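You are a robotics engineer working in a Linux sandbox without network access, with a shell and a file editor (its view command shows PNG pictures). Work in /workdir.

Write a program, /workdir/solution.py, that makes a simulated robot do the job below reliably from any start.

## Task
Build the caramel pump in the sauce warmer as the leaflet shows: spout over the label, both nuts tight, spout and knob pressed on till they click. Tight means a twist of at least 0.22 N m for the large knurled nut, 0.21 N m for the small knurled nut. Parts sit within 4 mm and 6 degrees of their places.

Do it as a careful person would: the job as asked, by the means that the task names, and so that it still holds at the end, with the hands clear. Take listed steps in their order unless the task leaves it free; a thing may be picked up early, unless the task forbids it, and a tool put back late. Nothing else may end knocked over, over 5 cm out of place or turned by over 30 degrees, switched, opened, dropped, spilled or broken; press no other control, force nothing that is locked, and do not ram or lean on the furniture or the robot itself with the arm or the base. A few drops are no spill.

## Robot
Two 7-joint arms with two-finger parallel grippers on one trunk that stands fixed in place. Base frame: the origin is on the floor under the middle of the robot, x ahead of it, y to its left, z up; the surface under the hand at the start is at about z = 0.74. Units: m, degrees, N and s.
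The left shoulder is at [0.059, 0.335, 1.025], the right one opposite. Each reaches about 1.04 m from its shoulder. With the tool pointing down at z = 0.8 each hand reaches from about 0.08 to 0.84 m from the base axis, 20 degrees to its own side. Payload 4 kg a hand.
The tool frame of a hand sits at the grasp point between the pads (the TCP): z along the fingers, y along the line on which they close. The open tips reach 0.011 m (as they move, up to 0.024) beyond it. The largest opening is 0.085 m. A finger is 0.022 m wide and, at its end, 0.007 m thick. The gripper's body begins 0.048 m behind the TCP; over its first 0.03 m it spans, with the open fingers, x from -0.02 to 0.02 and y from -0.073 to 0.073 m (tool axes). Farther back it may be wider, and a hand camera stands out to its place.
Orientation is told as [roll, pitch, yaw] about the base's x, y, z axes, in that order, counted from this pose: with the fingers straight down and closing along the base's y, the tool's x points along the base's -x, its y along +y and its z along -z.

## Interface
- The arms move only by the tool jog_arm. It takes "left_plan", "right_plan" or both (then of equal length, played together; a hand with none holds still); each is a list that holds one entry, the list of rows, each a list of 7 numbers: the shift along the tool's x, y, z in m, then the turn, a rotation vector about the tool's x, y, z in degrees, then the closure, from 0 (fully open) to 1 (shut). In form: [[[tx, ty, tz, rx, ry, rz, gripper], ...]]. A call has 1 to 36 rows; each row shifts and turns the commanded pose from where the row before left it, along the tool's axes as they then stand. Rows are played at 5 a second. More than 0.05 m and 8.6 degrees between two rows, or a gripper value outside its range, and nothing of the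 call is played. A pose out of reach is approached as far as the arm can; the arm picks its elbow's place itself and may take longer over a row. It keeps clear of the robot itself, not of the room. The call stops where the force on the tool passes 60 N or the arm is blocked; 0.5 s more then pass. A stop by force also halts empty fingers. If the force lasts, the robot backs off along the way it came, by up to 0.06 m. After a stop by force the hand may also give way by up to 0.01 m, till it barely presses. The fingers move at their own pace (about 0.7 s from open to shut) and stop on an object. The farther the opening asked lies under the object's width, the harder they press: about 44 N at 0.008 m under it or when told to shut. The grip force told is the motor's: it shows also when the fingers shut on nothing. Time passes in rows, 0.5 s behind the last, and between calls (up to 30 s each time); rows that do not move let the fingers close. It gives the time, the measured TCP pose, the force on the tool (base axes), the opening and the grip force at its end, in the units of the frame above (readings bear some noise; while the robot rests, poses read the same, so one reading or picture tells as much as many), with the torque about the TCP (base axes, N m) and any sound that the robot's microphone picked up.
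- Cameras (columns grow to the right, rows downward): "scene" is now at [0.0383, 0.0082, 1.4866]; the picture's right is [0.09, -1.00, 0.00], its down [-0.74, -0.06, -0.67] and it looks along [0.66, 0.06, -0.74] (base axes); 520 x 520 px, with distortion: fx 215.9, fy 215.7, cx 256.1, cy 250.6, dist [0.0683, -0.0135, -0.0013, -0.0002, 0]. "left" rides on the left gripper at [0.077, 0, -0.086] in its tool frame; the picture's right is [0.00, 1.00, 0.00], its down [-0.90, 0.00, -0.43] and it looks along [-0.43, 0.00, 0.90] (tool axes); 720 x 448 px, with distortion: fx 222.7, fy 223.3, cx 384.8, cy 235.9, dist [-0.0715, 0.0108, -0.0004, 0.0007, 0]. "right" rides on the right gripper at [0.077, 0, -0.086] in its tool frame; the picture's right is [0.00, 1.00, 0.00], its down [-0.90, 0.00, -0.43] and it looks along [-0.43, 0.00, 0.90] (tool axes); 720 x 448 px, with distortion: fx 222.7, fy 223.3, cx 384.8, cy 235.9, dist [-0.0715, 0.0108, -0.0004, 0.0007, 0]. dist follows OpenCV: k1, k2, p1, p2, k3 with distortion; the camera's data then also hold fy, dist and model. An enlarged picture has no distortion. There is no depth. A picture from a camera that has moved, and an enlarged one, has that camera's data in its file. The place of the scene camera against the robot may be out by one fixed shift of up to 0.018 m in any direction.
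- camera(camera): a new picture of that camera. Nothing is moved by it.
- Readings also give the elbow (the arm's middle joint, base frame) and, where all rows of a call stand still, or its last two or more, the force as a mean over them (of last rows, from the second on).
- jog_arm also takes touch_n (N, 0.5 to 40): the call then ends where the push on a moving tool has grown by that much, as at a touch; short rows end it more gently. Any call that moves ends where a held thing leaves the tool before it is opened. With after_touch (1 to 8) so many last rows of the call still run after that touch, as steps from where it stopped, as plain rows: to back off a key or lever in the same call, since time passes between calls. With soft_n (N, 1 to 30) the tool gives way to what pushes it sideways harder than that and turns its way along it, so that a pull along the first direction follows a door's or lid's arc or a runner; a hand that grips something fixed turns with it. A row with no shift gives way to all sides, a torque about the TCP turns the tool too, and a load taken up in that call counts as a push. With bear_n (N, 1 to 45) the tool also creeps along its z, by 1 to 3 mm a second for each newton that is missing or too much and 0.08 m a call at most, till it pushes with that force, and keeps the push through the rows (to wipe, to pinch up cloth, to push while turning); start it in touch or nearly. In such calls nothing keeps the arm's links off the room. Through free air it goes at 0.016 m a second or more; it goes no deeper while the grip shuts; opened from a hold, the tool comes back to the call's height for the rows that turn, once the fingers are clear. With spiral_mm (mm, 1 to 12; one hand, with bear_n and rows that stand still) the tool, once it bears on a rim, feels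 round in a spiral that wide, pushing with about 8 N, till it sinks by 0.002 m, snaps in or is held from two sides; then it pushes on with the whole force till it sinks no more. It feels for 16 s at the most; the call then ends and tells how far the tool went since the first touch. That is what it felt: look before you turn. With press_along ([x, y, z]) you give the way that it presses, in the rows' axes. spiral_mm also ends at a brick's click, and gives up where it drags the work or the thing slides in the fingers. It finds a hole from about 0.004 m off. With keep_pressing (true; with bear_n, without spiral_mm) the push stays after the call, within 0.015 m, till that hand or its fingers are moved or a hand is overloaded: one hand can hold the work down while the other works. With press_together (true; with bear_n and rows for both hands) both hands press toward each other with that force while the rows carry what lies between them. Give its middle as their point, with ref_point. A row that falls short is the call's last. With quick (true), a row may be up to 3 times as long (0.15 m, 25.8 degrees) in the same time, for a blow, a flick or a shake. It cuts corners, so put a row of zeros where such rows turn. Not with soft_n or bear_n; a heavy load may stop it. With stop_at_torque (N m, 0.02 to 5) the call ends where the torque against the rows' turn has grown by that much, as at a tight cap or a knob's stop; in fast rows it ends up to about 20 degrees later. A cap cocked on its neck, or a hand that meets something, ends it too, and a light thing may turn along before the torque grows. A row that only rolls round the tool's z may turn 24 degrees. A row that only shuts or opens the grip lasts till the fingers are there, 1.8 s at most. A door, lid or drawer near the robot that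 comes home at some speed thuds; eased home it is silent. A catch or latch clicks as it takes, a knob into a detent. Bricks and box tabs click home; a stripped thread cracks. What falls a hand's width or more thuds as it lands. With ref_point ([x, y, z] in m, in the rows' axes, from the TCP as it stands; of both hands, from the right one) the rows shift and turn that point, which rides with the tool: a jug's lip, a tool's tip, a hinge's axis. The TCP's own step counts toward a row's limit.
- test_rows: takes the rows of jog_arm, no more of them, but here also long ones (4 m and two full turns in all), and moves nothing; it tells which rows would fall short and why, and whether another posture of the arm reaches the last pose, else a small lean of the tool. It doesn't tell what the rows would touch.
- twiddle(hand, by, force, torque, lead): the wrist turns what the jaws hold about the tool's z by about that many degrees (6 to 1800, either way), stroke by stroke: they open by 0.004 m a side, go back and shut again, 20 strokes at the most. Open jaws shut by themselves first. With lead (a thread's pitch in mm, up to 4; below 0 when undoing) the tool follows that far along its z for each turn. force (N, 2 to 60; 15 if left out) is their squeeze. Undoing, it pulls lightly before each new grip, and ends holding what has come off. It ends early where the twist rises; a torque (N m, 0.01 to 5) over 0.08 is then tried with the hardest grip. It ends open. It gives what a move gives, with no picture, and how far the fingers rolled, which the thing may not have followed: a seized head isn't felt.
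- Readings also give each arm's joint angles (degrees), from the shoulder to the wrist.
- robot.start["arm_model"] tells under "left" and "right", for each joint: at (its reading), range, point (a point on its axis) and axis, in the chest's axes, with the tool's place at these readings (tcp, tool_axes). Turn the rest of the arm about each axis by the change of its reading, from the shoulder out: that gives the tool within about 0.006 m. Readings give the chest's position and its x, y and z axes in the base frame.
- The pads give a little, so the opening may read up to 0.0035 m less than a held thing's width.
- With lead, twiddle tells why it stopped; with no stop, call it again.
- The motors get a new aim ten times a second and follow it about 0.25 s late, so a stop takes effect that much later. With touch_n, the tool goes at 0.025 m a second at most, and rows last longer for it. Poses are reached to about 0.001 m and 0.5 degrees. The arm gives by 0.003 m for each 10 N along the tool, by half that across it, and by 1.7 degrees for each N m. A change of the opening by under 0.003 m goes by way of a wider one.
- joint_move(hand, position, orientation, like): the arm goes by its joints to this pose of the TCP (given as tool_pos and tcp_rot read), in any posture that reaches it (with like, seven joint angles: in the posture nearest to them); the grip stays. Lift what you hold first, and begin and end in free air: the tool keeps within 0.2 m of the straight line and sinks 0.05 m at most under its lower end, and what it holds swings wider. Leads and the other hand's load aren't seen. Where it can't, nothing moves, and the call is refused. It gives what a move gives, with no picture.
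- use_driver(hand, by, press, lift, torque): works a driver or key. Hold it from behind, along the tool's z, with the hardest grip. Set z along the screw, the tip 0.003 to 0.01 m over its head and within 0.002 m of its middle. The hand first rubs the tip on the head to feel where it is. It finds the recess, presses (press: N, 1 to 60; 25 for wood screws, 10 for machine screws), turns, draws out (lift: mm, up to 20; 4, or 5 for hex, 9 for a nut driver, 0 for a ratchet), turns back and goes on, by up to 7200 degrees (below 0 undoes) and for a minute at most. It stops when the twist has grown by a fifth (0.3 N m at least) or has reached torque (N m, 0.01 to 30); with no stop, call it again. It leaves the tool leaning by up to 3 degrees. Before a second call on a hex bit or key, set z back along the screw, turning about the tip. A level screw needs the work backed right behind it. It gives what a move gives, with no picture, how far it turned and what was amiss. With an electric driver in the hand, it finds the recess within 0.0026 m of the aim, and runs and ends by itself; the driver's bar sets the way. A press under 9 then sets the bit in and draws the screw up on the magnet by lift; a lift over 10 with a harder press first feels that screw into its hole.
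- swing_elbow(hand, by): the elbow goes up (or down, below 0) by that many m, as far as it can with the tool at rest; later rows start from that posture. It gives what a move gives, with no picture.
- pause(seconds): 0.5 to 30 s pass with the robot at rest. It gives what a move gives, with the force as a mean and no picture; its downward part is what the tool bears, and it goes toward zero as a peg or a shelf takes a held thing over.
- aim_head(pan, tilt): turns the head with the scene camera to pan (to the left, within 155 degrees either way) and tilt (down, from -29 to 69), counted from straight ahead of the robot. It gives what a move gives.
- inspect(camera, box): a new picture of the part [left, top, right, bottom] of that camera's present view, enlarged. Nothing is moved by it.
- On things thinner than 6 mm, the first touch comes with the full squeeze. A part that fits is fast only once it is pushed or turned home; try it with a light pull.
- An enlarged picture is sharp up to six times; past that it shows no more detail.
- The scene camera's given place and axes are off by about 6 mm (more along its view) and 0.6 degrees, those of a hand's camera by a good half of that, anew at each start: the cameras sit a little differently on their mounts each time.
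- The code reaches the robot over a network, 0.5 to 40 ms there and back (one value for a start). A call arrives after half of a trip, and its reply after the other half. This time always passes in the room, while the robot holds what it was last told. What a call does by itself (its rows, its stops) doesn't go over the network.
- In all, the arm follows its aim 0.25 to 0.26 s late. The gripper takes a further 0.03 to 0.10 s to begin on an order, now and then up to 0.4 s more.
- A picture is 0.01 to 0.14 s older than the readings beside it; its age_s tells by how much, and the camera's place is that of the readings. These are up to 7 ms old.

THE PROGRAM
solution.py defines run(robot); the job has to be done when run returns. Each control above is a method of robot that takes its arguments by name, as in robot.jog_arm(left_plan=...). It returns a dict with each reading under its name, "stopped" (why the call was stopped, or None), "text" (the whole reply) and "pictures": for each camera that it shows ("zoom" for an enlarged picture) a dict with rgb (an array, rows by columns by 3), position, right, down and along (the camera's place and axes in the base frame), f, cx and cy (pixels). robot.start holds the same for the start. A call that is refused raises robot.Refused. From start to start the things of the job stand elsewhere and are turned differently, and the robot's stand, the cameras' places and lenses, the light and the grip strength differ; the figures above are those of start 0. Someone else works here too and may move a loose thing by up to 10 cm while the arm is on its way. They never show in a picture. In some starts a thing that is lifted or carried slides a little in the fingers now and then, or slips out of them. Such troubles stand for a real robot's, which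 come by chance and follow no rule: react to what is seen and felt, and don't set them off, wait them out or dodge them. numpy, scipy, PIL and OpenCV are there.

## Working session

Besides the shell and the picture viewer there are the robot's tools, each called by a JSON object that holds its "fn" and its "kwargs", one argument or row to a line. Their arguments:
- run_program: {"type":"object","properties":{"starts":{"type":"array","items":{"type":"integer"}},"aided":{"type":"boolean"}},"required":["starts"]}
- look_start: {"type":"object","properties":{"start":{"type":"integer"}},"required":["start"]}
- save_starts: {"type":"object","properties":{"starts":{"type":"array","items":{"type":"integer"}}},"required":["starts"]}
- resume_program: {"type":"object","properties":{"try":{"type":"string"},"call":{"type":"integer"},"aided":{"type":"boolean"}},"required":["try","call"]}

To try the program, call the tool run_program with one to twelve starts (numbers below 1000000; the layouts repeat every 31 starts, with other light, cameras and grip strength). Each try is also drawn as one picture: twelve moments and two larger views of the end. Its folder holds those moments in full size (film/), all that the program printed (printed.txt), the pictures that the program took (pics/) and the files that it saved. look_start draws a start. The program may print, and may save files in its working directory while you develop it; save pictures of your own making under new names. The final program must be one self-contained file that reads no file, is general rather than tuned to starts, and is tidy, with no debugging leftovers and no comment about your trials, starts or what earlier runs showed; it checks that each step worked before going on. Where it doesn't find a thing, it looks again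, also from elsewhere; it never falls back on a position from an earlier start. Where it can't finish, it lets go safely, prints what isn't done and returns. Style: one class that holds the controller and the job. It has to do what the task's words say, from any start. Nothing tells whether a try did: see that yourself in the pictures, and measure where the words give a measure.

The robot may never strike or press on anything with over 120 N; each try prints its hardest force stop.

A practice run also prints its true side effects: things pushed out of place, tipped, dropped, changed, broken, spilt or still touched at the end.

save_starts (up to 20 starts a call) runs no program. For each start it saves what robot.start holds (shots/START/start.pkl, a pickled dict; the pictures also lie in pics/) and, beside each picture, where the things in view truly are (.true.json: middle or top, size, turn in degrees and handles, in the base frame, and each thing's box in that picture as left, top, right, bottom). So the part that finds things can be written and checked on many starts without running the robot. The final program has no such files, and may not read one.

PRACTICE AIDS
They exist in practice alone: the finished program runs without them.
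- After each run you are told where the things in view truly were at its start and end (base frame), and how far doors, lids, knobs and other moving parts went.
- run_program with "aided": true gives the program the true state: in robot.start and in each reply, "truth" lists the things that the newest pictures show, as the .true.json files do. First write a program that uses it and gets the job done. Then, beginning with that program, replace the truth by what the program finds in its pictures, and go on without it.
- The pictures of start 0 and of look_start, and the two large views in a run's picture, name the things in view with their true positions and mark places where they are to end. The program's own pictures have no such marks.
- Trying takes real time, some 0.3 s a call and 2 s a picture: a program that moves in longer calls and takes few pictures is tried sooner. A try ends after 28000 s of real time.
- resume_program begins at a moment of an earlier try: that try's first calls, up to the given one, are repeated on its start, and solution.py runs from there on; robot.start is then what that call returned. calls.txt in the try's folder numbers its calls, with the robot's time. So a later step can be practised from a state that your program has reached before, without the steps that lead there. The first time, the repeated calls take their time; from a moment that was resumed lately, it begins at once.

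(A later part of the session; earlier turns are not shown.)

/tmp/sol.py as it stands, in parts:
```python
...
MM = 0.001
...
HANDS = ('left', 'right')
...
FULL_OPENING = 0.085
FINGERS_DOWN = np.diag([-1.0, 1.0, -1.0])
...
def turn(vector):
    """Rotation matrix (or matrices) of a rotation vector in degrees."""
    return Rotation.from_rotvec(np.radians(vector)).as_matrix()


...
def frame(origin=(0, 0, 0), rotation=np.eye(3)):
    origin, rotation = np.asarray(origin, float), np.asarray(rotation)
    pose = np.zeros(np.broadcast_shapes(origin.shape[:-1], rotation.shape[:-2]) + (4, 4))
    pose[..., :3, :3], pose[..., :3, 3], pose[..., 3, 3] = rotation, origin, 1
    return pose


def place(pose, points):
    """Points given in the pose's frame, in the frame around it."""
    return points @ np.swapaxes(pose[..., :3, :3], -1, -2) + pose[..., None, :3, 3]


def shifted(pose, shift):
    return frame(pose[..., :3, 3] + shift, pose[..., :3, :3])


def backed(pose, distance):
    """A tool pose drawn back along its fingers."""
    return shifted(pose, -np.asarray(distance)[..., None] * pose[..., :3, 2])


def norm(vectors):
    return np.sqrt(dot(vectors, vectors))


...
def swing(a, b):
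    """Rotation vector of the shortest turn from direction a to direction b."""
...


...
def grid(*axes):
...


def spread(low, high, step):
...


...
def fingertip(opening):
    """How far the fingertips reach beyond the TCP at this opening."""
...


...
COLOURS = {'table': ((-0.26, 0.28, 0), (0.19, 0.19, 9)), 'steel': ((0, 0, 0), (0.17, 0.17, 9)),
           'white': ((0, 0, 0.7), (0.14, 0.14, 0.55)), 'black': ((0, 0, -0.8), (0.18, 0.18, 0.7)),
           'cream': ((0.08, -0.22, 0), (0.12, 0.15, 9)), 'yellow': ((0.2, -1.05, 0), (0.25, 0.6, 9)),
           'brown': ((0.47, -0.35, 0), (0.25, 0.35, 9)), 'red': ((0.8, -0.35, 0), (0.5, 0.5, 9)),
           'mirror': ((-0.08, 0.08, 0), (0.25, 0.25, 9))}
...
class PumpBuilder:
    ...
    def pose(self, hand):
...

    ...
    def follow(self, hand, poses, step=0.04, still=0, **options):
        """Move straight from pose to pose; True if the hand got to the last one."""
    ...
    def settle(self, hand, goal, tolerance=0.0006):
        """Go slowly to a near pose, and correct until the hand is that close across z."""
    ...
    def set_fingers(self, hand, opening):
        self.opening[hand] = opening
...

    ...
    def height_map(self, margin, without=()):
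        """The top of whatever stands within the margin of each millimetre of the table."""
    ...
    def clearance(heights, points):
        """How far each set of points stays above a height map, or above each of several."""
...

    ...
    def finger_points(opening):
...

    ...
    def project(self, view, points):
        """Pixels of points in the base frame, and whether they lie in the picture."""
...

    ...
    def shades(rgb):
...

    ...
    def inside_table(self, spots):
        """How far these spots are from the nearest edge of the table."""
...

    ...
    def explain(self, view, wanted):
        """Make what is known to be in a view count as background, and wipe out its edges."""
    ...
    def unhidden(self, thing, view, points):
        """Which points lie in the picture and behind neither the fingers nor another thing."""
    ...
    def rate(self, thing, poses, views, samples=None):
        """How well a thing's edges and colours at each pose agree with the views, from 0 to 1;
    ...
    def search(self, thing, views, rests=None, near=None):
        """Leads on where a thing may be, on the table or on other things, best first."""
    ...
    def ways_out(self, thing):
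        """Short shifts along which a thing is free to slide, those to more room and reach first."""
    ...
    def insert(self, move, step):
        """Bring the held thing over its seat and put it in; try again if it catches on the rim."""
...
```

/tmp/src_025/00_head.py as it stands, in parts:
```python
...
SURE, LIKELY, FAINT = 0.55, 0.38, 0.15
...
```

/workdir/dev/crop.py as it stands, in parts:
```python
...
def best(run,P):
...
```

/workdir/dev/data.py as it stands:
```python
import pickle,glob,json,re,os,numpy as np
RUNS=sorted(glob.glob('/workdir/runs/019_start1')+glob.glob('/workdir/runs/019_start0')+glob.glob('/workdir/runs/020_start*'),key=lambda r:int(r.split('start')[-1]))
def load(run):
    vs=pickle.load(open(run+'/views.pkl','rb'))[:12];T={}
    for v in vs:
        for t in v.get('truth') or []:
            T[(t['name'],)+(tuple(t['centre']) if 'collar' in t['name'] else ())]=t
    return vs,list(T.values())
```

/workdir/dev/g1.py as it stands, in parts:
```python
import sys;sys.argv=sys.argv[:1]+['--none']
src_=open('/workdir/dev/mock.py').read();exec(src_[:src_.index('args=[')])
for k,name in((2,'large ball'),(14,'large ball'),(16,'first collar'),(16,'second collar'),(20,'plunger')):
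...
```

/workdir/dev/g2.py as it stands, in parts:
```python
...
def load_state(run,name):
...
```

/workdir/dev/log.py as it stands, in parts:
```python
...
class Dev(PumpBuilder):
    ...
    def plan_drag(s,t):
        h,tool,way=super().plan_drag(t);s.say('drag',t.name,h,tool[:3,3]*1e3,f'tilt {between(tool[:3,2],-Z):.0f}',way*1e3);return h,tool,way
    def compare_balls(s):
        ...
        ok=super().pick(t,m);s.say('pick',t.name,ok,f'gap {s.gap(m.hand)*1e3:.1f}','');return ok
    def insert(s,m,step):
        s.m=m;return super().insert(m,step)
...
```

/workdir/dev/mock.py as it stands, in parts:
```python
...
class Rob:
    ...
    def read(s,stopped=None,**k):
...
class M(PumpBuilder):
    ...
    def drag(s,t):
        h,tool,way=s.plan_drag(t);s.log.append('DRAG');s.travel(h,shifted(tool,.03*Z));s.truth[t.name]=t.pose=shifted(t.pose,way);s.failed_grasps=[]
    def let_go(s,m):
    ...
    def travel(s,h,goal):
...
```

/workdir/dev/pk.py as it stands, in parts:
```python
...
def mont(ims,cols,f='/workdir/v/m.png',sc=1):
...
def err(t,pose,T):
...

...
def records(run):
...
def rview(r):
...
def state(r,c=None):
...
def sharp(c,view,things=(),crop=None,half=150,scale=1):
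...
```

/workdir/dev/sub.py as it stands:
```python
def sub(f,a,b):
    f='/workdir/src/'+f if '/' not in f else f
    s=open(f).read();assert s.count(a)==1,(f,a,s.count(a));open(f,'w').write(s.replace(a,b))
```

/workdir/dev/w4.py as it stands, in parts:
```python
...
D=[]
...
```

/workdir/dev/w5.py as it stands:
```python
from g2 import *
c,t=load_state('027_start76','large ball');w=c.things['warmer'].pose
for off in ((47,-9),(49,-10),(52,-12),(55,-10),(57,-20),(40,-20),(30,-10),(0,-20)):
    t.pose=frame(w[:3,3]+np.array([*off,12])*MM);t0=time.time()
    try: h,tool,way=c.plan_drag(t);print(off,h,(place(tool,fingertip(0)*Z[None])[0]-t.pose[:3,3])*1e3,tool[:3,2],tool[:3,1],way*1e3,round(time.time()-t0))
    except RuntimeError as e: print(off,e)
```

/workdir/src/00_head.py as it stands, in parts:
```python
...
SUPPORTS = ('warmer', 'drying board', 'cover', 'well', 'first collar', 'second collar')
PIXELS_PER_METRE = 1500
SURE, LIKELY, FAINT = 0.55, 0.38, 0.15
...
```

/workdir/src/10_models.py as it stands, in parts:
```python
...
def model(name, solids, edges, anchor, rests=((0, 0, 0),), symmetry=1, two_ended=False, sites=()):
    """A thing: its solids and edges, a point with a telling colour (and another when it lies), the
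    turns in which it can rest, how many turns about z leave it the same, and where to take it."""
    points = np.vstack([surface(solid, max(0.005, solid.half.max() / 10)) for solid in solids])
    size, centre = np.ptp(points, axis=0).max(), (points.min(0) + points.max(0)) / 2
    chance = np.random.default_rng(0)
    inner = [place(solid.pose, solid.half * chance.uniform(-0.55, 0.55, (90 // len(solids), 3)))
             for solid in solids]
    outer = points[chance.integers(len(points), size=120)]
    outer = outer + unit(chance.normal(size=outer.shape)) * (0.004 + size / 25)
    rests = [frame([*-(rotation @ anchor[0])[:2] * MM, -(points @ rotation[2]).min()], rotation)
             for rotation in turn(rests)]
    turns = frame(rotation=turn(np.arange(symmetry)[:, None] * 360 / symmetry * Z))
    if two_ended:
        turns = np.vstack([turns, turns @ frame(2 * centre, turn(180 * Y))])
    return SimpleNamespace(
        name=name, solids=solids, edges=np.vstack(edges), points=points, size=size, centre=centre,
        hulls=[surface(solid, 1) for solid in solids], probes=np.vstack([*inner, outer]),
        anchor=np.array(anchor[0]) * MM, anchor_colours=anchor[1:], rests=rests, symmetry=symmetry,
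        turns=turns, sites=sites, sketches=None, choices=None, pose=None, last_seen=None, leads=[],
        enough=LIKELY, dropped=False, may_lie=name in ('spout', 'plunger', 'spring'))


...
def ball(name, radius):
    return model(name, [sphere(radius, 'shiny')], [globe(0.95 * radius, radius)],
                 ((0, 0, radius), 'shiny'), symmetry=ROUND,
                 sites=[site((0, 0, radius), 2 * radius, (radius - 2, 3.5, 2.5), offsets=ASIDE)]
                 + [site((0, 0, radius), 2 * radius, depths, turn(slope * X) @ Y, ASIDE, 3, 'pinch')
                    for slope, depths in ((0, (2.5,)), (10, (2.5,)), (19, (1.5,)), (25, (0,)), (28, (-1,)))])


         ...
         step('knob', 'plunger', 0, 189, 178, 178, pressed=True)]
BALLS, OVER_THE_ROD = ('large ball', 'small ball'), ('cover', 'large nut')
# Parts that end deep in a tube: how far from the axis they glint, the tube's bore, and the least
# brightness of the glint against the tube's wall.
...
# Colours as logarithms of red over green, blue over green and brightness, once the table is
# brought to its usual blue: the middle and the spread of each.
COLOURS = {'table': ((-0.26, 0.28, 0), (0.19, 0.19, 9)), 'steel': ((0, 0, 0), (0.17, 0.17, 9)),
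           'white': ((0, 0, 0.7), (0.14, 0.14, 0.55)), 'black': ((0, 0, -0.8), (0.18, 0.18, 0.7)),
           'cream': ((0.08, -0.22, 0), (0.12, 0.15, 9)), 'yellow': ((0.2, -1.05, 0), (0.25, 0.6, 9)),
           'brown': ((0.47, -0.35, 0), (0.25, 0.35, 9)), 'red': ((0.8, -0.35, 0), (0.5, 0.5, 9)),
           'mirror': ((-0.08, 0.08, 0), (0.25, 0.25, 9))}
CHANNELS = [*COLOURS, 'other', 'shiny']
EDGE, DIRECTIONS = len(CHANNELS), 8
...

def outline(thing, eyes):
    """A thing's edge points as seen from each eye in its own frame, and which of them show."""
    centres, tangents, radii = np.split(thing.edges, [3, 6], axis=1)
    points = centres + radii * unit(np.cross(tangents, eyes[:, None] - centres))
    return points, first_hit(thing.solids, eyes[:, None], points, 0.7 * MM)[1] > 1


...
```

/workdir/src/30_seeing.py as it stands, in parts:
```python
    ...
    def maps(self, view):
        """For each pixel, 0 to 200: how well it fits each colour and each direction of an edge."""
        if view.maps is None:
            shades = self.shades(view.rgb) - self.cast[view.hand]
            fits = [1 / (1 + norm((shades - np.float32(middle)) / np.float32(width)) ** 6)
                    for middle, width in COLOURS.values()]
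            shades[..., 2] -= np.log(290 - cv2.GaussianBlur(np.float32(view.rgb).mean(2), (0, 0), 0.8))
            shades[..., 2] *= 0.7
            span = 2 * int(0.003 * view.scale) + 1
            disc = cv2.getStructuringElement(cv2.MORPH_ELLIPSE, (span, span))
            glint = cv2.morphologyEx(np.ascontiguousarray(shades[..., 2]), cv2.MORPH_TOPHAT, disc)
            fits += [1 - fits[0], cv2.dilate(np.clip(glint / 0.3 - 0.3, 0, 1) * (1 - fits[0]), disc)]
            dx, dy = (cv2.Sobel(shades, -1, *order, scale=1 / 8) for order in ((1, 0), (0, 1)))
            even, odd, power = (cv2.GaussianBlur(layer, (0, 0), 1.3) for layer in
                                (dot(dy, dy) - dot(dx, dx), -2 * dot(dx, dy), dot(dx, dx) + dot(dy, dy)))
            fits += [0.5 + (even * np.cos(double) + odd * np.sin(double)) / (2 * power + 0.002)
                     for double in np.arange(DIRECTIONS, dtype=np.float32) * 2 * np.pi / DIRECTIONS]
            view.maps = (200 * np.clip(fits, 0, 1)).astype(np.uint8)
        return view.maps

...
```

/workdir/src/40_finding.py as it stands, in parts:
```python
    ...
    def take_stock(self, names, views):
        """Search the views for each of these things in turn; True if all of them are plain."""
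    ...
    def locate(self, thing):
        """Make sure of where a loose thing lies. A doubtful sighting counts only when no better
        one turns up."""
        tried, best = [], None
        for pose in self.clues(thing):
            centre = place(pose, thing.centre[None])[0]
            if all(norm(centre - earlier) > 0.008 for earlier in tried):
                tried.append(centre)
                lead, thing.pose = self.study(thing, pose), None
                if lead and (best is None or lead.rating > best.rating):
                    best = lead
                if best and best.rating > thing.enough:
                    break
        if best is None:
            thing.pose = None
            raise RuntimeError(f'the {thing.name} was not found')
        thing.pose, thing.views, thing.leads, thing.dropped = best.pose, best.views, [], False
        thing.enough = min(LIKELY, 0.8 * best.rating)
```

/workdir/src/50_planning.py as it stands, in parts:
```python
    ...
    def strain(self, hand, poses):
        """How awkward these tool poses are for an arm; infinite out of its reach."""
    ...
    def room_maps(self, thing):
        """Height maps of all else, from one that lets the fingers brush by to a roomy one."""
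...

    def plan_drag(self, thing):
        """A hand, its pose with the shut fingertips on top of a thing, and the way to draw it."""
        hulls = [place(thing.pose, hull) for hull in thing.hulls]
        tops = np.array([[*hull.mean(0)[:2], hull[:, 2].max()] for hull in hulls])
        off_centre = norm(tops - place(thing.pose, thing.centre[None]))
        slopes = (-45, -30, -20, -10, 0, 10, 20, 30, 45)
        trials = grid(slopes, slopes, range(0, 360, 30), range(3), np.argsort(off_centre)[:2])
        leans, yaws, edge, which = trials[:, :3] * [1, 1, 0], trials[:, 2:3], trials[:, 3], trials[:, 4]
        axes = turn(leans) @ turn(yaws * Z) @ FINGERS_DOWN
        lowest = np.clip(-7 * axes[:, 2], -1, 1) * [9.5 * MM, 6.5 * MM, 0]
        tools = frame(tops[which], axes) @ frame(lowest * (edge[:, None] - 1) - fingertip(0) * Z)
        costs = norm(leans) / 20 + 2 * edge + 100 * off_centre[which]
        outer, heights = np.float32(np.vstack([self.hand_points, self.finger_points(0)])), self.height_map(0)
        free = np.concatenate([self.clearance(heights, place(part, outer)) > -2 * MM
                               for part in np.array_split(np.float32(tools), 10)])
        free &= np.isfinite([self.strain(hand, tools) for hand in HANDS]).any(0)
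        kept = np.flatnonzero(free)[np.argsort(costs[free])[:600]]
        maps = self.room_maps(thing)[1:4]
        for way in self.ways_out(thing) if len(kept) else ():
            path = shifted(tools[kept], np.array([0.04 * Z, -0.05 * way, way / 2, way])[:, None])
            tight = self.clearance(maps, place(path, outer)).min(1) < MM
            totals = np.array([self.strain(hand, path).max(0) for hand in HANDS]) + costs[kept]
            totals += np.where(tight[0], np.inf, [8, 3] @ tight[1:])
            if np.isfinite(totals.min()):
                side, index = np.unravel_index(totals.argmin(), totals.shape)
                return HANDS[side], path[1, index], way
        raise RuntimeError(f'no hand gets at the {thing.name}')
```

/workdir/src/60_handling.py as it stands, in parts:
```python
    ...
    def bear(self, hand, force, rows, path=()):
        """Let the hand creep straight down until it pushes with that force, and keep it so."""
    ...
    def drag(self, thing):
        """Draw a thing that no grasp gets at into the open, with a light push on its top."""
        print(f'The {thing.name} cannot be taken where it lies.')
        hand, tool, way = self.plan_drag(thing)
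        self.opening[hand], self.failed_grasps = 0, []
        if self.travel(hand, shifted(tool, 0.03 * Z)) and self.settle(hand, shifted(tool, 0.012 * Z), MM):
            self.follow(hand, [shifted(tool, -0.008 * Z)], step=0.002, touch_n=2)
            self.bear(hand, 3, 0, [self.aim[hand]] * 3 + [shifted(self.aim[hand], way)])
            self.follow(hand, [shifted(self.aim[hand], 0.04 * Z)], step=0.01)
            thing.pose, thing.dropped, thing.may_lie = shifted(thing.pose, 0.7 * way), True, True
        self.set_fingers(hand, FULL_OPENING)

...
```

```bash
cd /workdir && cat > /tmp/t.py <<'E'
import sys;sys.path.insert(0,'/workdir/dev')
from g2 import *
for run in ('027_start76','026_start45'):
    c,t=load_state(run,'large ball');w=c.things['warmer'].pose;print((t.pose[:3,3]-w[:3,3])*1e3,w[:3,3])
    for off in ((47,-9),(49,-10),(0,-20)):
        t.pose=frame(w[:3,3]+np.array([*off,12])*MM);print(np.array(c.ways_out(t))*1e3)
        H=c.height_map(0,[t.name]);outer=np.vstack([c.hand_points,c.finger_points(0)])
        tr=grid(range(-45,46,5),range(-45,46,5),range(0,180,15));ax=turn(tr*[1,1,0])@turn(tr[:,2:]*Z)@FINGERS_DOWN
        low=np.clip(-7*ax[:,2],-1,1)*[9.5*MM,6.5*MM,0];o=[]
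        for e in range(3):
            T=frame(t.pose[:3,3]+.018*Z,ax)@frame(low*(e-1)-fingertip(0)*Z);cl=c.clearance(H,place(T,outer));o.append(((cl>0).sum(),tr[cl>0][:3].tolist()))
        print(off,o)
E
python3 /tmp/t.py
```

```text
[47.64 -6.12 12.26] [ 0.61 -0.06  0.74]
[[-40.     0.     0.  ]
 [-34.64  20.     0.  ]]
(47, -9) [(np.int64(13), [[-25, -30, 105], [-25, -25, 105], [-20, -35, 90]]), (np.int64(15), [[-15, -25, 90], [-15, -20, 90], [-15, -20, 105]]), (np.int64(11), [[-10, -10, 90], [-5, -30, 90], [-5, -25, 90]])]
[[-34.64  20.     0.  ]
 [-40.     0.     0.  ]]
(49, -10) [(np.int64(2), [[-25, -30, 105], [5, -35, 75]]), (np.int64(13), [[-15, -25, 90], [-15, -20, 90], [-15, -20, 105]]), (np.int64(8), [[-10, -15, 105], [-5, -30, 90], [-5, -25, 90]])]
[[-34.64  20.     0.  ]
 [ 34.64  20.     0.  ]
 [-20.    34.64   0.  ]
 [ 20.    34.64   0.  ]
 [  0.    40.     0.  ]
 [-40.     0.     0.  ]
 [ 40.     0.     0.  ]]
(0, -20) [(np.int64(0), []), (np.int64(0), []), (np.int64(30), [[-20, -5, 90], [-20, 0, 90], [-20, 5, 90]])]
[46.93 -9.35 12.07] [ 0.61 -0.06  0.74]
[[-40.     0.     0.  ]
 [-34.64  20.     0.  ]]
(47, -9) [(np.int64(13), [[-25, -30, 105], [-25, -25, 105], [-20, -35, 90]]), (np.int64(12), [[-15, -25, 90], [-15, -20, 90], [-15, -20, 105]]), (np.int64(13), [[-10, -15, 105], [-10, -10, 90], [-5, -30, 90]])]
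[[-34.64  20.     0.  ]
 [-40.     0.     0.  ]]
(49, -10) [(np.int64(4), [[-25, -30, 105], [5, -40, 75], [5, -35, 75]]), (np.int64(13), [[-15, -25, 90], [-15, -20, 90], [-15, -20, 105]]), (np.int64(8), [[-10, -15, 105], [-5, -30, 90], [-5, -25, 90]])]
[[-34.64  20.     0.  ]
 [ 34.64  20.     0.  ]
 [ 20.    34.64   0.  ]
 [-20.    34.64   0.  ]
 [  0.    40.     0.  ]
 [-40.     0.     0.  ]
 [ 40.     0.     0.  ]]
(0, -20) [(np.int64(0), []), (np.int64(0), []), (np.int64(30), [[-20, -5, 90], [-20, 0, 90], [-20, 5, 90]])]
```

```bash
cd /workdir && python3 - <<'E'
f='/workdir/src/50_planning.py'
s=open(f).read()
a=s.index("    def plan_drag(")
s=s[:a]+'''    def touches(self, thing):
        """Tool poses with the fingertips on top of a thing, their costs, and the opening: shut,
        but for a ball, which is cradled between the tips."""
        centre = place(thing.pose, thing.centre[None])[0]
        hulls = [place(thing.pose, hull) for hull in thing.hulls]
        tops = np.array([[*hull.mean(0)[:2], hull[:, 2].max()] for hull in hulls])
        slopes = (-45, -34, -26, -18, -9, 0, 9, 18, 26, 34, 45)
        trials = grid(slopes, slopes, range(0, 360, 30), (-1, 0, 1), np.argsort(norm(tops - centre))[:2])
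        leans, yaws, edges, tops = trials[:, :3] * [1, 1, 0], trials[:, 2:3], trials[:, 3:4], tops[trials[:, 4]]
        axes = turn(leans) @ turn(yaws * Z) @ FINGERS_DOWN
        costs = norm(leans) / 20 + 100 * norm(tops - centre)
        if thing.name in BALLS:
            contacts = (fingertip(0) + 0.33 * thing.size) * Z + 6 * MM * edges * X
            return frame(centre, axes) @ frame(-contacts), costs + np.abs(edges[:, 0]), 0.75 * thing.size
        contacts = fingertip(0) * Z + edges * np.clip(7 * axes[:, 2], -1, 1) * [9.5 * MM, 6.5 * MM, 0]
        return frame(tops, axes) @ frame(-contacts), costs + 2 * edges[:, 0], 0

    def plan_drag(self, thing):
        """A hand, its pose and opening on top of a thing, and the way along which to draw it."""
        tools, costs, opening = self.touches(thing)
        outer = np.float32(np.vstack([self.hand_points, self.finger_points(opening)]))
        maps = self.room_maps(thing)[:4]
        heights = np.maximum(maps[0], self.height_map(0) - 2 * MM) if opening == 0 else maps[0]
        free = np.concatenate([self.clearance(heights, place(part, outer)) > 0
                               for part in np.array_split(np.float32(tools), 10)])
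        free &= np.isfinite([self.strain(hand, tools) for hand in HANDS]).any(0)
        kept = np.flatnonzero(free)[np.argsort(costs[free])[:600]]
        for way in self.ways_out(thing) if len(kept) else ():
            path = shifted(tools[kept], np.array([0.04 * Z, 0 * way, way / 2, way])[:, None])
            tight = self.clearance(maps, place(path, outer)).min(1) < MM
            totals = np.array([self.strain(hand, path).max(0) for hand in HANDS]) + costs[kept]
            totals += np.where(tight[0], np.inf, [12, 8, 3] @ tight[1:])
            if np.isfinite(totals.min()):
                side, index = np.unravel_index(totals.argmin(), totals.shape)
                return HANDS[side], path[1, index], opening, way
        raise RuntimeError(f'no hand gets at the {thing.name}')
'''
open(f,'w').write(s)
import sys;sys.path.insert(0,'/workdir/dev')
from sub import sub
sub('60_handling.py',"""        hand, tool, way = self.plan_drag(thing)
        self.opening[hand], self.failed_grasps = 0, []
""","""        hand, tool, opening, way = self.plan_drag(thing)
        self.opening[hand], self.failed_grasps = opening, []
""")
sub('10_models.py',"((0, (2.5,)), (10, (2.5,)), (19, (1.5,)), (25, (0,)), (28, (-1,)))","((0, (2.5,)), (10, (2.5,)), (19, (1.5,)))")
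sub('/workdir/dev/log.py',"h,tool,way=super().plan_drag(t);","h,tool,o,way=super().plan_drag(t);")
sub('/workdir/dev/log.py',"return h,tool,way","return h,tool,o,way")
sub('/workdir/dev/mock.py',"h,tool,way=s.plan_drag","h,tool,o,way=s.plan_drag")
E
sed -i 's/h,tool,way=/h,tool,o,way=/' dev/w4.py dev/w5.py; python3 dev/w5.py;  python3 dev/w4.py | grep drag
```

```text
(47, -9) no hand gets at the large ball
(49, -10) no hand gets at the large ball
(52, -12) no hand gets at the large ball
(55, -10) no hand gets at the large ball
(57, -20) no hand gets at the large ball
(40, -20) no hand gets at the large ball
(30, -10) left [-0.93  0.   14.87] [ 0.16  0.   -0.99] [-0.99  0.   -0.16] [-34.64  20.     0.  ] 1
(0, -20) no hand gets at the large ball
  drag right [ 0.85 -0.24  0.78] [ 0.31  0.   -0.95] [-0.04  0.    0.  ] 0.7520195394299167 5.3431236743927
  drag right [ 0.58 -0.15  0.78] [-0.42  0.42 -0.8 ] [-0.03 -0.02  0.  ] 0.7567227539336048 4.367732286453247Traceback (most recent call last):
  File "/workdir/dev/w4.py", line 13, in <module>
    t0=time.time();h,tool,o,way=c.plan_drag(t);print('  drag',h,tool[:3,3],tool[:3,2],way,place(tool,c.finger_points(0))[:,2].min(),time.time()-t0)
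                                ~~~~~~~~~~~^^^
  File "/tmp/sol.py", line 1366, in plan_drag
    raise RuntimeError(f'no hand gets at the {thing.name}')
RuntimeError: no hand gets at the large ball
```

```bash
cd /workdir && cat > /tmp/t.py <<'E'
import sys;sys.path.insert(0,'/workdir/dev')
from g2 import *
c,t=load_state('027_start76','large ball');w=c.things['warmer'].pose
for off in ((47,-9),(52,-12)):
    t.pose=frame(w[:3,3]+np.array([*off,12])*MM);T,co,op=c.touches(t);outer=np.vstack([c.hand_points,c.finger_points(op)]);maps=c.room_maps(t)
    cl=c.clearance(maps[0],place(T,outer));f=cl>0;print(off,f.sum(),[np.isfinite(c.strain(h,T[f])).sum() for h in HANDS]);print(T[f][:,:3,2][:6])
    for way in c.ways_out(t):
        path=shifted(T[f],np.array([0.04*Z,0*way,way/2,way])[:,None]);print(way,(c.clearance(maps[0],place(path,outer))>MM).sum(1))
E
python3 /tmp/t.py
```

```text
(47, -9) 12 [np.int64(8), np.int64(6)]
[[ 0.43 -0.3  -0.85]
 [ 0.43 -0.3  -0.85]
 [ 0.44 -0.15 -0.89]
 [ 0.44 -0.15 -0.89]
 [ 0.44 -0.15 -0.89]
 [ 0.44 -0.15 -0.89]]
[-0.04  0.    0.  ] [12 12  0  0]
[-0.03  0.02  0.  ] [12 12  0  0]
(52, -12) 18 [np.int64(11), np.int64(9)]
[[ 0.43 -0.3  -0.85]
 [ 0.43 -0.3  -0.85]
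 [ 0.56 -0.15 -0.82]
 [ 0.56 -0.15 -0.82]
 [ 0.56 -0.15 -0.82]
 [ 0.56 -0.15 -0.82]]
[-0.03  0.02  0.  ] [18 18  4  0]
[-0.04  0.    0.  ] [18 18  0  0]
```

```bash
cd /workdir && python3 - <<'E'
f='/workdir/src/50_planning.py'
s=open(f).read()
a=s.index("    def plan_drag(")
s=s[:a]+'''    def plan_drag(self, thing):
        """A hand, its opening, and its poses from the top of a thing along a way out; it keeps its
        lean or rights itself as it goes."""
        tools, costs, opening = self.touches(thing)
        outer = np.float32(np.vstack([self.hand_points, self.finger_points(opening)]))
        maps = self.room_maps(thing)[:4]
        heights = np.maximum(maps[0], self.height_map(0) - 2 * MM) if opening == 0 else maps[0]
        free = np.concatenate([self.clearance(heights, place(part, outer)) > 0
                               for part in np.array_split(np.float32(tools), 10)])
        free &= np.isfinite([self.strain(hand, tools) for hand in HANDS]).any(0)
        kept = np.flatnonzero(free)[np.argsort(costs[free])[:300]]
        tools, costs = tools[kept], costs[kept]
        tips, upright = backed(tools, -fingertip(opening))[:, :3, 3], swing(tools[:, :3, 2], -Z)
        for way, righting in product(self.ways_out(thing) if len(kept) else (), (0, 0.8)):
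            paths = np.array([frame(tips + share * way, turn(share * righting * upright)) @ frame(-tips) @ tools
                              for share in spread(0, 1, 0.25)])
            tight = self.clearance(maps, place(paths, outer)).min(1) < MM
            totals = np.array([self.strain(hand, [*paths, shifted(tools, 0.04 * Z)]).max(0) for hand in HANDS])
            totals += costs + np.where(tight[0], np.inf, [12, 8, 3] @ tight[1:])
            if np.isfinite(totals.min()):
                side, index = np.unravel_index(totals.argmin(), totals.shape)
                return HANDS[side], opening, paths[:, index]
        raise RuntimeError(f'no hand gets at the {thing.name}')
'''.replace("[*paths, shifted(tools, 0.04 * Z)]","np.vstack([paths, shifted(paths[:1], 0.04 * Z)])")
open(f,'w').write(s)
f='/workdir/src/60_handling.py'
s=open(f).read()
a=s.index("        hand, tool, opening, way = self.plan_drag");b=s.index("    def insert(")
s=s[:a]+'''        hand, opening, path = self.plan_drag(thing)
        self.opening[hand], self.failed_grasps = opening, []
        if self.travel(hand, shifted(path[0], 0.03 * Z)) and self.settle(hand, shifted(path[0], 0.008 * Z)):
            self.follow(hand, [shifted(path[0], -0.008 * Z)], step=0.002, touch_n=2)
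            path = shifted(path, (self.aim[hand] - path[0])[2, 3] * Z)
            self.bear(hand, 3, 0, [path[0], path[0], *path])
            self.follow(hand, [shifted(self.aim[hand], 0.04 * Z)], step=0.01)
            drawn = (backed(path[-1], -fingertip(opening)) - backed(path[0], -fingertip(opening)))[:3, 3]
            thing.pose, thing.dropped, thing.may_lie = shifted(thing.pose, 0.8 * drawn), True, True
        self.set_fingers(hand, FULL_OPENING)

'''+s[b:]
open(f,'w').write(s)
import sys;sys.path.insert(0,'/workdir/dev')
from sub import sub
sub('/workdir/dev/log.py',"h,tool,o,way=super().plan_drag(t);","h,o,p=super().plan_drag(t);tool=p[0];way=(p[-1]-p[0])[:3,3];")
sub('/workdir/dev/log.py',"return h,tool,o,way","return h,o,p")
sub('/workdir/dev/mock.py',"h,tool,o,way=s.plan_drag(t);","h,o,p=s.plan_drag(t);tool=p[0];way=(backed(p[-1],-.024)-backed(p[0],-.024))[:3,3];")
E
sed -i 's/h,tool,o,way=c.plan_drag(t);/h,o,p=c.plan_drag(t);tool=p[0];way=(p[-1]-p[0])[:3,3];/' dev/w4.py dev/w5.py; python3 dev/w5.py;  python3 dev/w4.py | grep drag
```

```text
(47, -9) right [-2.59  0.9  14.27] [ 0.44 -0.15 -0.89] [0.9  0.03 0.44] [-31.49  -2.94   2.67] 1
(49, -10) right [-2.8  -5.03 15.17] [ 0.44 -0.15 -0.89] [0.9  0.03 0.44] [-26.14  17.06   2.67] 1
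(52, -12) right [-2.59  0.9  14.27] [ 0.44 -0.15 -0.89] [0.9  0.03 0.44] [-26.14  17.06   2.67] 1
(55, -10) right [-3.58 -5.05 14.74] [ 0.56 -0.15 -0.82] [0.83 0.05 0.56] [-23.86  17.15   4.3 ] 1
(57, -20) no hand gets at the large ball
(40, -20) left [-1.68  6.84 13.65] [ 0.31 -0.15 -0.94] [-0.95 -0.02 -0.31] [-28.62  16.99   1.44] 1
(30, -10) left [-0.93  0.   14.87] [ 0.16  0.   -0.99] [-0.99  0.   -0.16] [-34.64  20.     0.  ] 1
(0, -20) no hand gets at the large ball
  drag right [ 0.85 -0.24  0.78] [ 0.31  0.   -0.95] [-0.04  0.    0.  ] 0.7520195394299167 3.6043639183044434
  drag right [ 0.58 -0.15  0.78] [-0.42  0.42 -0.8 ] [-0.03 -0.02  0.  ] 0.7567227539336048 3.275339365005493
  drag left [ 0.64 -0.06  0.79] [ 0.44  0.   -0.9 ] [-0.03  0.    0.  ] 0.7629235422432936 0.7592830657958984
```

```bash
cd /workdir && python3 - <<'E'
import sys;sys.path.insert(0,'/workdir/dev')
from sub import sub
sub('50_planning.py',"""        for way, righting in product(self.ways_out(thing) if len(kept) else (), (0, 0.8)):
""","""        for length, way, righting in product((1, 0.5), self.ways_out(thing) if len(kept) else (), (0, 0.8)):
""")
sub('50_planning.py',"for share in spread(0, 1, 0.25)])","for share in np.linspace(0, length, 5)])")
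E
grep "study .* collar True 0\.[1-6]" runs/02[57]_*/log.txt | grep -v start81 | cut -c1-140; cat > /tmp/t.py <<'E'
import sys;sys.path.insert(0,'/workdir/dev')
from pk import *
R=records('027_start81');ov=[r for r in R if 'overview' in r.tag][:12];r=[r for r in R if 'study' in r.tag][0];c=state(r);V=[rview(x) for x in ov]
t=c.things['second collar'];t.pose=None;p=frame((.42,-.136,.74))
print(c.inside_table(p[None,:3,3]));ims=[]
for v in V:
    c.explain(v,t)
    if c.project(v,p[None,:3,3])[1][0]: print(c.rate(t,p[None],[v]));ims.append(sharp(c,v,c.things.values()))
print([(l.pose[:3,3],l.rating) for l in c.search(t,V,t.rests[:1])])
mont(ims,2)
E
python3 /tmp/t.py
```

```text
runs/025_start3/log.txt:408 979s study first collar True 0.68 v1 moved 1 err[-0.7 -0.9  0.1] tilt 0.0/0
runs/025_start3/log.txt:439 1028s study second collar True 0.51 v2 moved 0 err[-0.5 -0.5  0.1] tilt 0.0/0
runs/027_start11/log.txt:487 1071s study second collar True 0.57 v1 moved 1 err[0.7 0.2 0.1] tilt 0.0/0
runs/027_start7/log.txt:421 1034s study second collar True 0.20 v2 moved 3 err[ 0.2 -2.3  6.5] tilt 39.3/0
runs/027_start7/log.txt:463 1121s study second collar True 0.23 v2 moved 8 err[ 2.1 -2.3  7.8] tilt 38.8/0
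runs/027_start7/log.txt:476 1151s study second collar True 0.19 v2 moved 11 err[-0.2  0.2  0.1] tilt 0.0/0
[0.16]
[0.09]
[(array([ 0.77, -0.38,  0.75]), np.float64(0.30107809025758125)), (array([ 0.77, -0.38,  0.75]), np.float64(0.27923520609225777)), (array([ 0.76, -0.38,  0.75]), np.float64(0.20187147291561636)), (array([ 0.76, -0.39,  0.75]), np.float64(0.18758221773370856)), (array([ 0.77, -0.38,  0.75]), np.float64(0.17872339759685654))]
```

View /workdir/v/m.png

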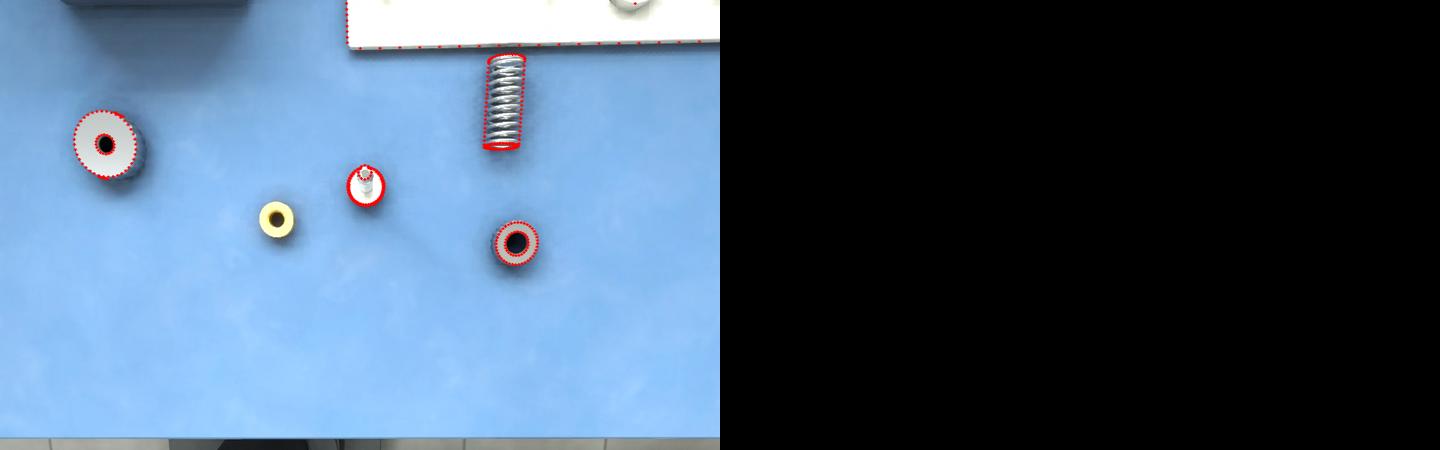

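```bash
cd /workdir && cat > dev/col2.py <<'E'
from pk import *
import collections
out=collections.defaultdict(list)
def px(c,v,P):
    p,ins=c.project(v,P)
    if not ins.all(): return None
    sh=c.shades(v.rgb)-c.cast[v.hand];p=np.rint(p).astype(int);return np.r_[np.median(sh[p[:,1],p[:,0]],0),np.median(v.rgb[p[:,1],p[:,0]],0)]
around=turn(np.arange(0,360,30)[:,None]*Z)@X
for run in sorted(glob.glob('/workdir/runs/02[4-9]_*')):
    R=records(run.split('/')[-1]);c=None
    last=[r for r in R if 'study' in r.tag][0]
    for r in R:
        if not ('overview' in r.tag or 'study' in r.tag): continue
        c=state(last if not r.cast or r.n<last.n else r,c);v=None
        for x in r.truth:
            k={'portion collar':(9.5,6),'brown pump knob':(9,12),'large knurled nut':(14,9),'pump cover':(0.1,5),'small knurled nut':(11.5,9)}.get(x['name'])
            if not k or x['tilt']>3 or x['centre'][2]>.765: continue
            P=np.array(x['centre'])+(around*k[0]+k[1]*Z)*MM
            if x['name']=='pump cover': P=np.array(x['centre'])+5*MM*Z+around*22*MM
            v=v or rview(r)
            if not c.unhidden(c.things['spring'] if 0 else SimpleNamespace(size=.02),v,P+2*MM*Z).all(): continue
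            s=px(c,v,P)
            if s is not None: out[x['name']].append((run[-11:],s))
pickle.dump(dict(out),open('/tmp/cols.pk','wb'))
for n,l in out.items():
    A=np.array([s for _,s in l]);print(n,len(A));print(np.percentile(A[:,:3],[0,1,5,50,95,99,100],axis=0).T)
    key={'portion collar':'yellow','brown pump knob':'brown','pump cover':'black'}.get(n,'steel');m,w=COLOURS[key];f=1/(1+norm((A[:,:3]-m)/w)**6)
    for i in np.argsort(f)[:6]: print('   ',l[i][0],A[i],round(f[i],2))
E
python3 dev/col2.py
```

```text
pump cover 100
[[-0.04 -0.03 -0.03 -0.01  0.    0.01  0.01]
 [ 0.01  0.01  0.01  0.03  0.05  0.05  0.06]
 [-0.67 -0.65 -0.62 -0.49 -0.37 -0.3  -0.22]]
    /024_start3 [  0.     0.03  -0.22 106.5  113.   111.5 ] 0.72
    /027_start6 [-0.03  0.04 -0.3  86.   86.   88.5 ] 0.83
    /027_start7 [-0.02  0.04 -0.35 79.5  85.5  81.5 ] 0.9
    /027_start6 [-0.03  0.04 -0.36 81.5  82.   81.  ] 0.9
    025_start47 [-0.01  0.02 -0.36 70.   68.5  64.  ] 0.93
    /025_start0 [-0.01  0.02 -0.37 65.5  63.   57.5 ] 0.94
portion collar 225
[[-0.03 -0.02 -0.01  0.18  0.21  0.22  0.22]
 [-1.29 -1.26 -1.2  -1.01 -0.53 -0.24 -0.19]
 [-0.17 -0.1   0.01  0.19  0.51  0.56  0.62]]
    027_start81 [  0.04  -0.19   0.52 255.   255.   201.5 ] 0.06
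    027_start81 [  0.04  -0.2    0.52 255.   255.   199.  ] 0.07
    027_start81 [  0.04  -0.21   0.51 255.   255.   197.5 ] 0.07
    /024_start3 [ -0.01  -0.34   0.33 255.   255.   167.5 ] 0.09
    /027_start7 [ -0.03  -0.39   0.55 255.   255.   157.  ] 0.1
    /027_start7 [ -0.02  -0.37   0.56 236.5  232.   150.  ] 0.11
brown pump knob 111
[[ 0.29  0.29  0.35  0.46  0.52  0.53  0.54]
 [-0.48 -0.46 -0.44 -0.31 -0.19 -0.13 -0.13]
 [-0.52 -0.5  -0.4  -0.25 -0.12 -0.02  0.01]]
    025_start51 [  0.29  -0.13  -0.16 167.   124.   102.  ] 0.57
    026_start51 [  0.29  -0.13  -0.16 166.   123.5  101.  ] 0.57
    027_start75 [  0.3   -0.15  -0.02 161.5  112.    88.5 ] 0.67
    /024_start3 [  0.33  -0.16   0.01 220.   155.5  123.5 ] 0.8
    /024_start3 [  0.34  -0.17  -0.13 191.   133.5  105.5 ] 0.88
    027_start77 [  0.35  -0.19  -0.03 162.    98.5   69.5 ] 0.92
small knurled nut 116
[[-0.04 -0.04 -0.03 -0.    0.02  0.03  0.04]
 [-0.03 -0.03 -0.02  0.02  0.05  0.07  0.08]
 [-0.29 -0.23 -0.07  0.25  0.67  0.73  0.78]]
    025_start39 [ -0.04   0.08   0.72 254.5  252.   253.5 ] 0.97
    025_start39 [ -0.01   0.07   0.66 254.   255.   255.  ] 0.99
    /025_start3 [ -0.01   0.07   0.47 255.   255.   255.  ] 0.99
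    /024_start3 [ -0.01   0.07   0.47 255.   255.   255.  ] 0.99
    027_start77 [ -0.04   0.05   0.32 165.   150.   139.  ] 1.0
    027_start77 [ -0.04   0.05   0.17 138.   137.5  133.  ] 1.0
large knurled nut 115
[[-0.03 -0.03 -0.02  0.    0.02  0.03  0.04]
 [-0.04 -0.03 -0.01  0.02  0.05  0.06  0.06]
 [-0.13 -0.1  -0.01  0.32  0.68  0.76  0.76]]
    /027_start4 [ -0.03   0.06   0.26 162.5  164.5  159.5 ] 0.99
    /027_start4 [ -0.03   0.06   0.14 145.   146.   140.5 ] 1.0
    026_start51 [  0.     0.06   0.51 254.   254.5  254.  ] 1.0
    025_start51 [  0.     0.06   0.51 255.   255.   254.5 ] 1.0
    027_start76 [  0.04  -0.04   0.57 223.   223.   223.5 ] 1.0
    /027_start9 [ -0.02   0.05   0.76 227.5  242.5  250.  ] 1.0
```

```bash
cd /workdir && python3 - <<'E'
import sys;sys.path.insert(0,'/workdir/dev')
from sub import sub
M='10_models.py'
sub(M,"""# brought to its usual blue: the middle and the spread of each.
""","""# brought to its usual blue: the middle and the spread of each, and the same in a glare.
""")
sub(M,"'black': ((0, 0, -0.8), (0.18, 0.18, 0.7))","'black': ((0, 0, -0.7), (0.18, 0.18, 0.7))")
sub(M,"'yellow': ((0.2, -1.05, 0), (0.25, 0.6, 9))","'yellow': ((0.15, -1.0, 0), (0.25, 0.6, 9))")
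sub(M,"'brown': ((0.47, -0.35, 0), (0.25, 0.35, 9))","'brown': ((0.43, -0.3, 0), (0.25, 0.33, 9))")
sub(M,"CHANNELS = [","BLEACHED = {'yellow': ((0.03, -0.42, 0.5), (0.17, 0.32, 0.35)), 'cream': ((0, -0.05, 0.6), (0.12, 0.15, 0.35))}\nCHANNELS = [")
sub('30_seeing.py',"""            fits = [1 / (1 + norm((shades - np.float32(middle)) / np.float32(width)) ** 6)
                    for middle, width in COLOURS.values()]
""","""            fits = [np.maximum(likeness(shades, *usual), likeness(shades, *BLEACHED[name]) if name in BLEACHED else 0)
                    for name, usual in COLOURS.items()]
""")
sub(M,"def outline(thing, eyes):","""def likeness(shades, middle, width):
    return 1 / (1 + norm((shades - np.float32(middle)) / np.float32(width)) ** 6)


def outline(thing, eyes):""")
sub(M,"enough=LIKELY, dropped=False, may_lie=name in ('spout', 'plunger', 'spring'))","""dropped=False, may_lie=name in ('spout', 'plunger', 'spring'),
        enough=LIKELY if name in ('spout', 'plunger', 'spring', *BALLS) else SURE)""")
sub(M,"BALLS, OVER_THE_ROD = ('large ball', 'small ball'), ('cover', 'large nut')\n","OVER_THE_ROD = ('cover', 'large nut')\n")
sub('00_head.py',"PIXELS_PER_METRE =","BALLS = ('large ball', 'small ball')\nPIXELS_PER_METRE =")
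sub('40_finding.py',"thing.enough = min(LIKELY, 0.8 * best.rating)","thing.enough = min(thing.enough, 0.8 * best.rating)")
E
cat > dev/reg.py <<'E'
"""survey regression on saved overviews: reg.py PATTERN [part of n]"""
from pk import *
runs=sorted(glob.glob('/workdir/runs/'+sys.argv[1]))
if len(sys.argv)>2: runs=runs[int(sys.argv[2])::int(sys.argv[3])]
for run in runs:
    R=records(run.split('/')[-1]);ov=[r for r in R if 'overview' in r.tag][:12];r=[r for r in R if 'study' in r.tag][0];c=state(r);V=[rview(x) for x in ov]
    T=[x for q in ov for x in q.truth];names=[n for n in c.things if n!='warmer'];c.take_stock(names,V);o=[]
    for n in names:
        t=c.things[n];e=err(t,t.pose,T) if t.pose is not None else [99]
        o.append(f"{n[0]+n[-3:]}:{100*t.rating:.0f}"+('' if e is None or norm(np.array(e))<(6 if t.size<.2 else 30) else f'!{norm(np.array(e)):.0f}'))
    print(run[-11:],*o,flush=True)
E
(python3 dev/reg.py '02[57]_*' 0 2 > /tmp/r0.txt 2>&1 &) ; timeout 570 python3 dev/reg.py '02[57]_*' 1 2 > /tmp/r1.txt 2>&1; sort /tmp/r0.txt /tmp/r1.txt
```

```text
/025_start0 llet:81 dard:91 well:80 cver:84 body:90 knob:84 flar:89 slar:87 sout:56 pger:86 lnut:91 snut:72 sing:79 lall:49 sall:64
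/025_start3 llet:88 dard:72 well:84 cver:85 body:87 knob:80 flar:84 slar:76 sout:47 pger:85 lnut:84 snut:70 sing:43 lall:52 sall:70
/027_start4 llet:83 dard:84 well:67 cver:79 body:88 knob:81 flar:86 slar:86 sout:59 pger:85 lnut:79 snut:71 sing:65 lall:61 sall:45
/027_start6 llet:93 dard:91 well:87 cver:83 body:86 knob:87 flar:92 slar:91 sout:55 pger:70 lnut:92 snut:74 sing:57 lall:54 sall:54
025_start32 llet:92 dard:87 well:91 cver:84 body:83 knob:78 flar:91 slar:54 sout:64 pger:76 lnut:87 snut:72 sing:29 lall:61 sall:24
025_start33 llet:95 dard:89 well:82 cver:84 body:85 knob:81 flar:92 slar:90 sout:55 pger:81 lnut:86 snut:84 sing:62 lall:39 sall:50
025_start36 llet:81 dard:88 well:75 cver:80 body:87 knob:85 flar:93 slar:86 sout:54 pger:84 lnut:90 snut:72 sing:48 lall:56 sall:68
025_start39 llet:96 dard:85 well:77 cver:86 body:88 knob:80 flar:89 slar:87 sout:41 pger:91 lnut:89 snut:71 sing:47 lall:57 sall:57
025_start44 llet:94 dard:81 well:74 cver:84 body:84 knob:79 flar:87 slar:75 sout:55 pger:74 lnut:86 snut:74 sing:45 lall:50 sall:53
025_start45 llet:85 dard:88 well:75 cver:83 body:88 knob:80 flar:92 slar:89 sout:61 pger:88 lnut:84 snut:84 sing:61 lall:44!179 sall:42!174
025_start47 llet:93 dard:90 well:84 cver:84 body:92 knob:84 flar:90 slar:83 sout:63 pger:89 lnut:83 snut:74 sing:60 lall:52 sall:66
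025_start51 llet:95 dard:84 well:83 cver:85 body:93 knob:80 flar:85 slar:83 sout:58 pger:55 lnut:85 snut:76 sing:81 lall:59 sall:73
025_start53 llet:94 dard:83 well:69 cver:84 body:89 knob:82 flar:93 slar:92 sout:51 pger:79 lnut:85 snut:81 sing:46 lall:66 sall:73
025_start60 llet:88 dard:90 well:82 cver:84 body:85 knob:82 flar:94 slar:89 sout:51 pger:66 lnut:88 snut:74 sing:68 lall:52 sall:52
027_start10 llet:80 dard:89 well:79 cver:85 body:90 knob:84 flar:94 slar:90 sout:62 pger:83 lnut:89 snut:83 sing:64 lall:62 sall:59
027_start11 llet:91 dard:89 well:81 cver:80 body:84 knob:82 flar:92 slar:83 sout:52 pger:72 lnut:86 snut:71 sing:79 lall:67 sall:53
```

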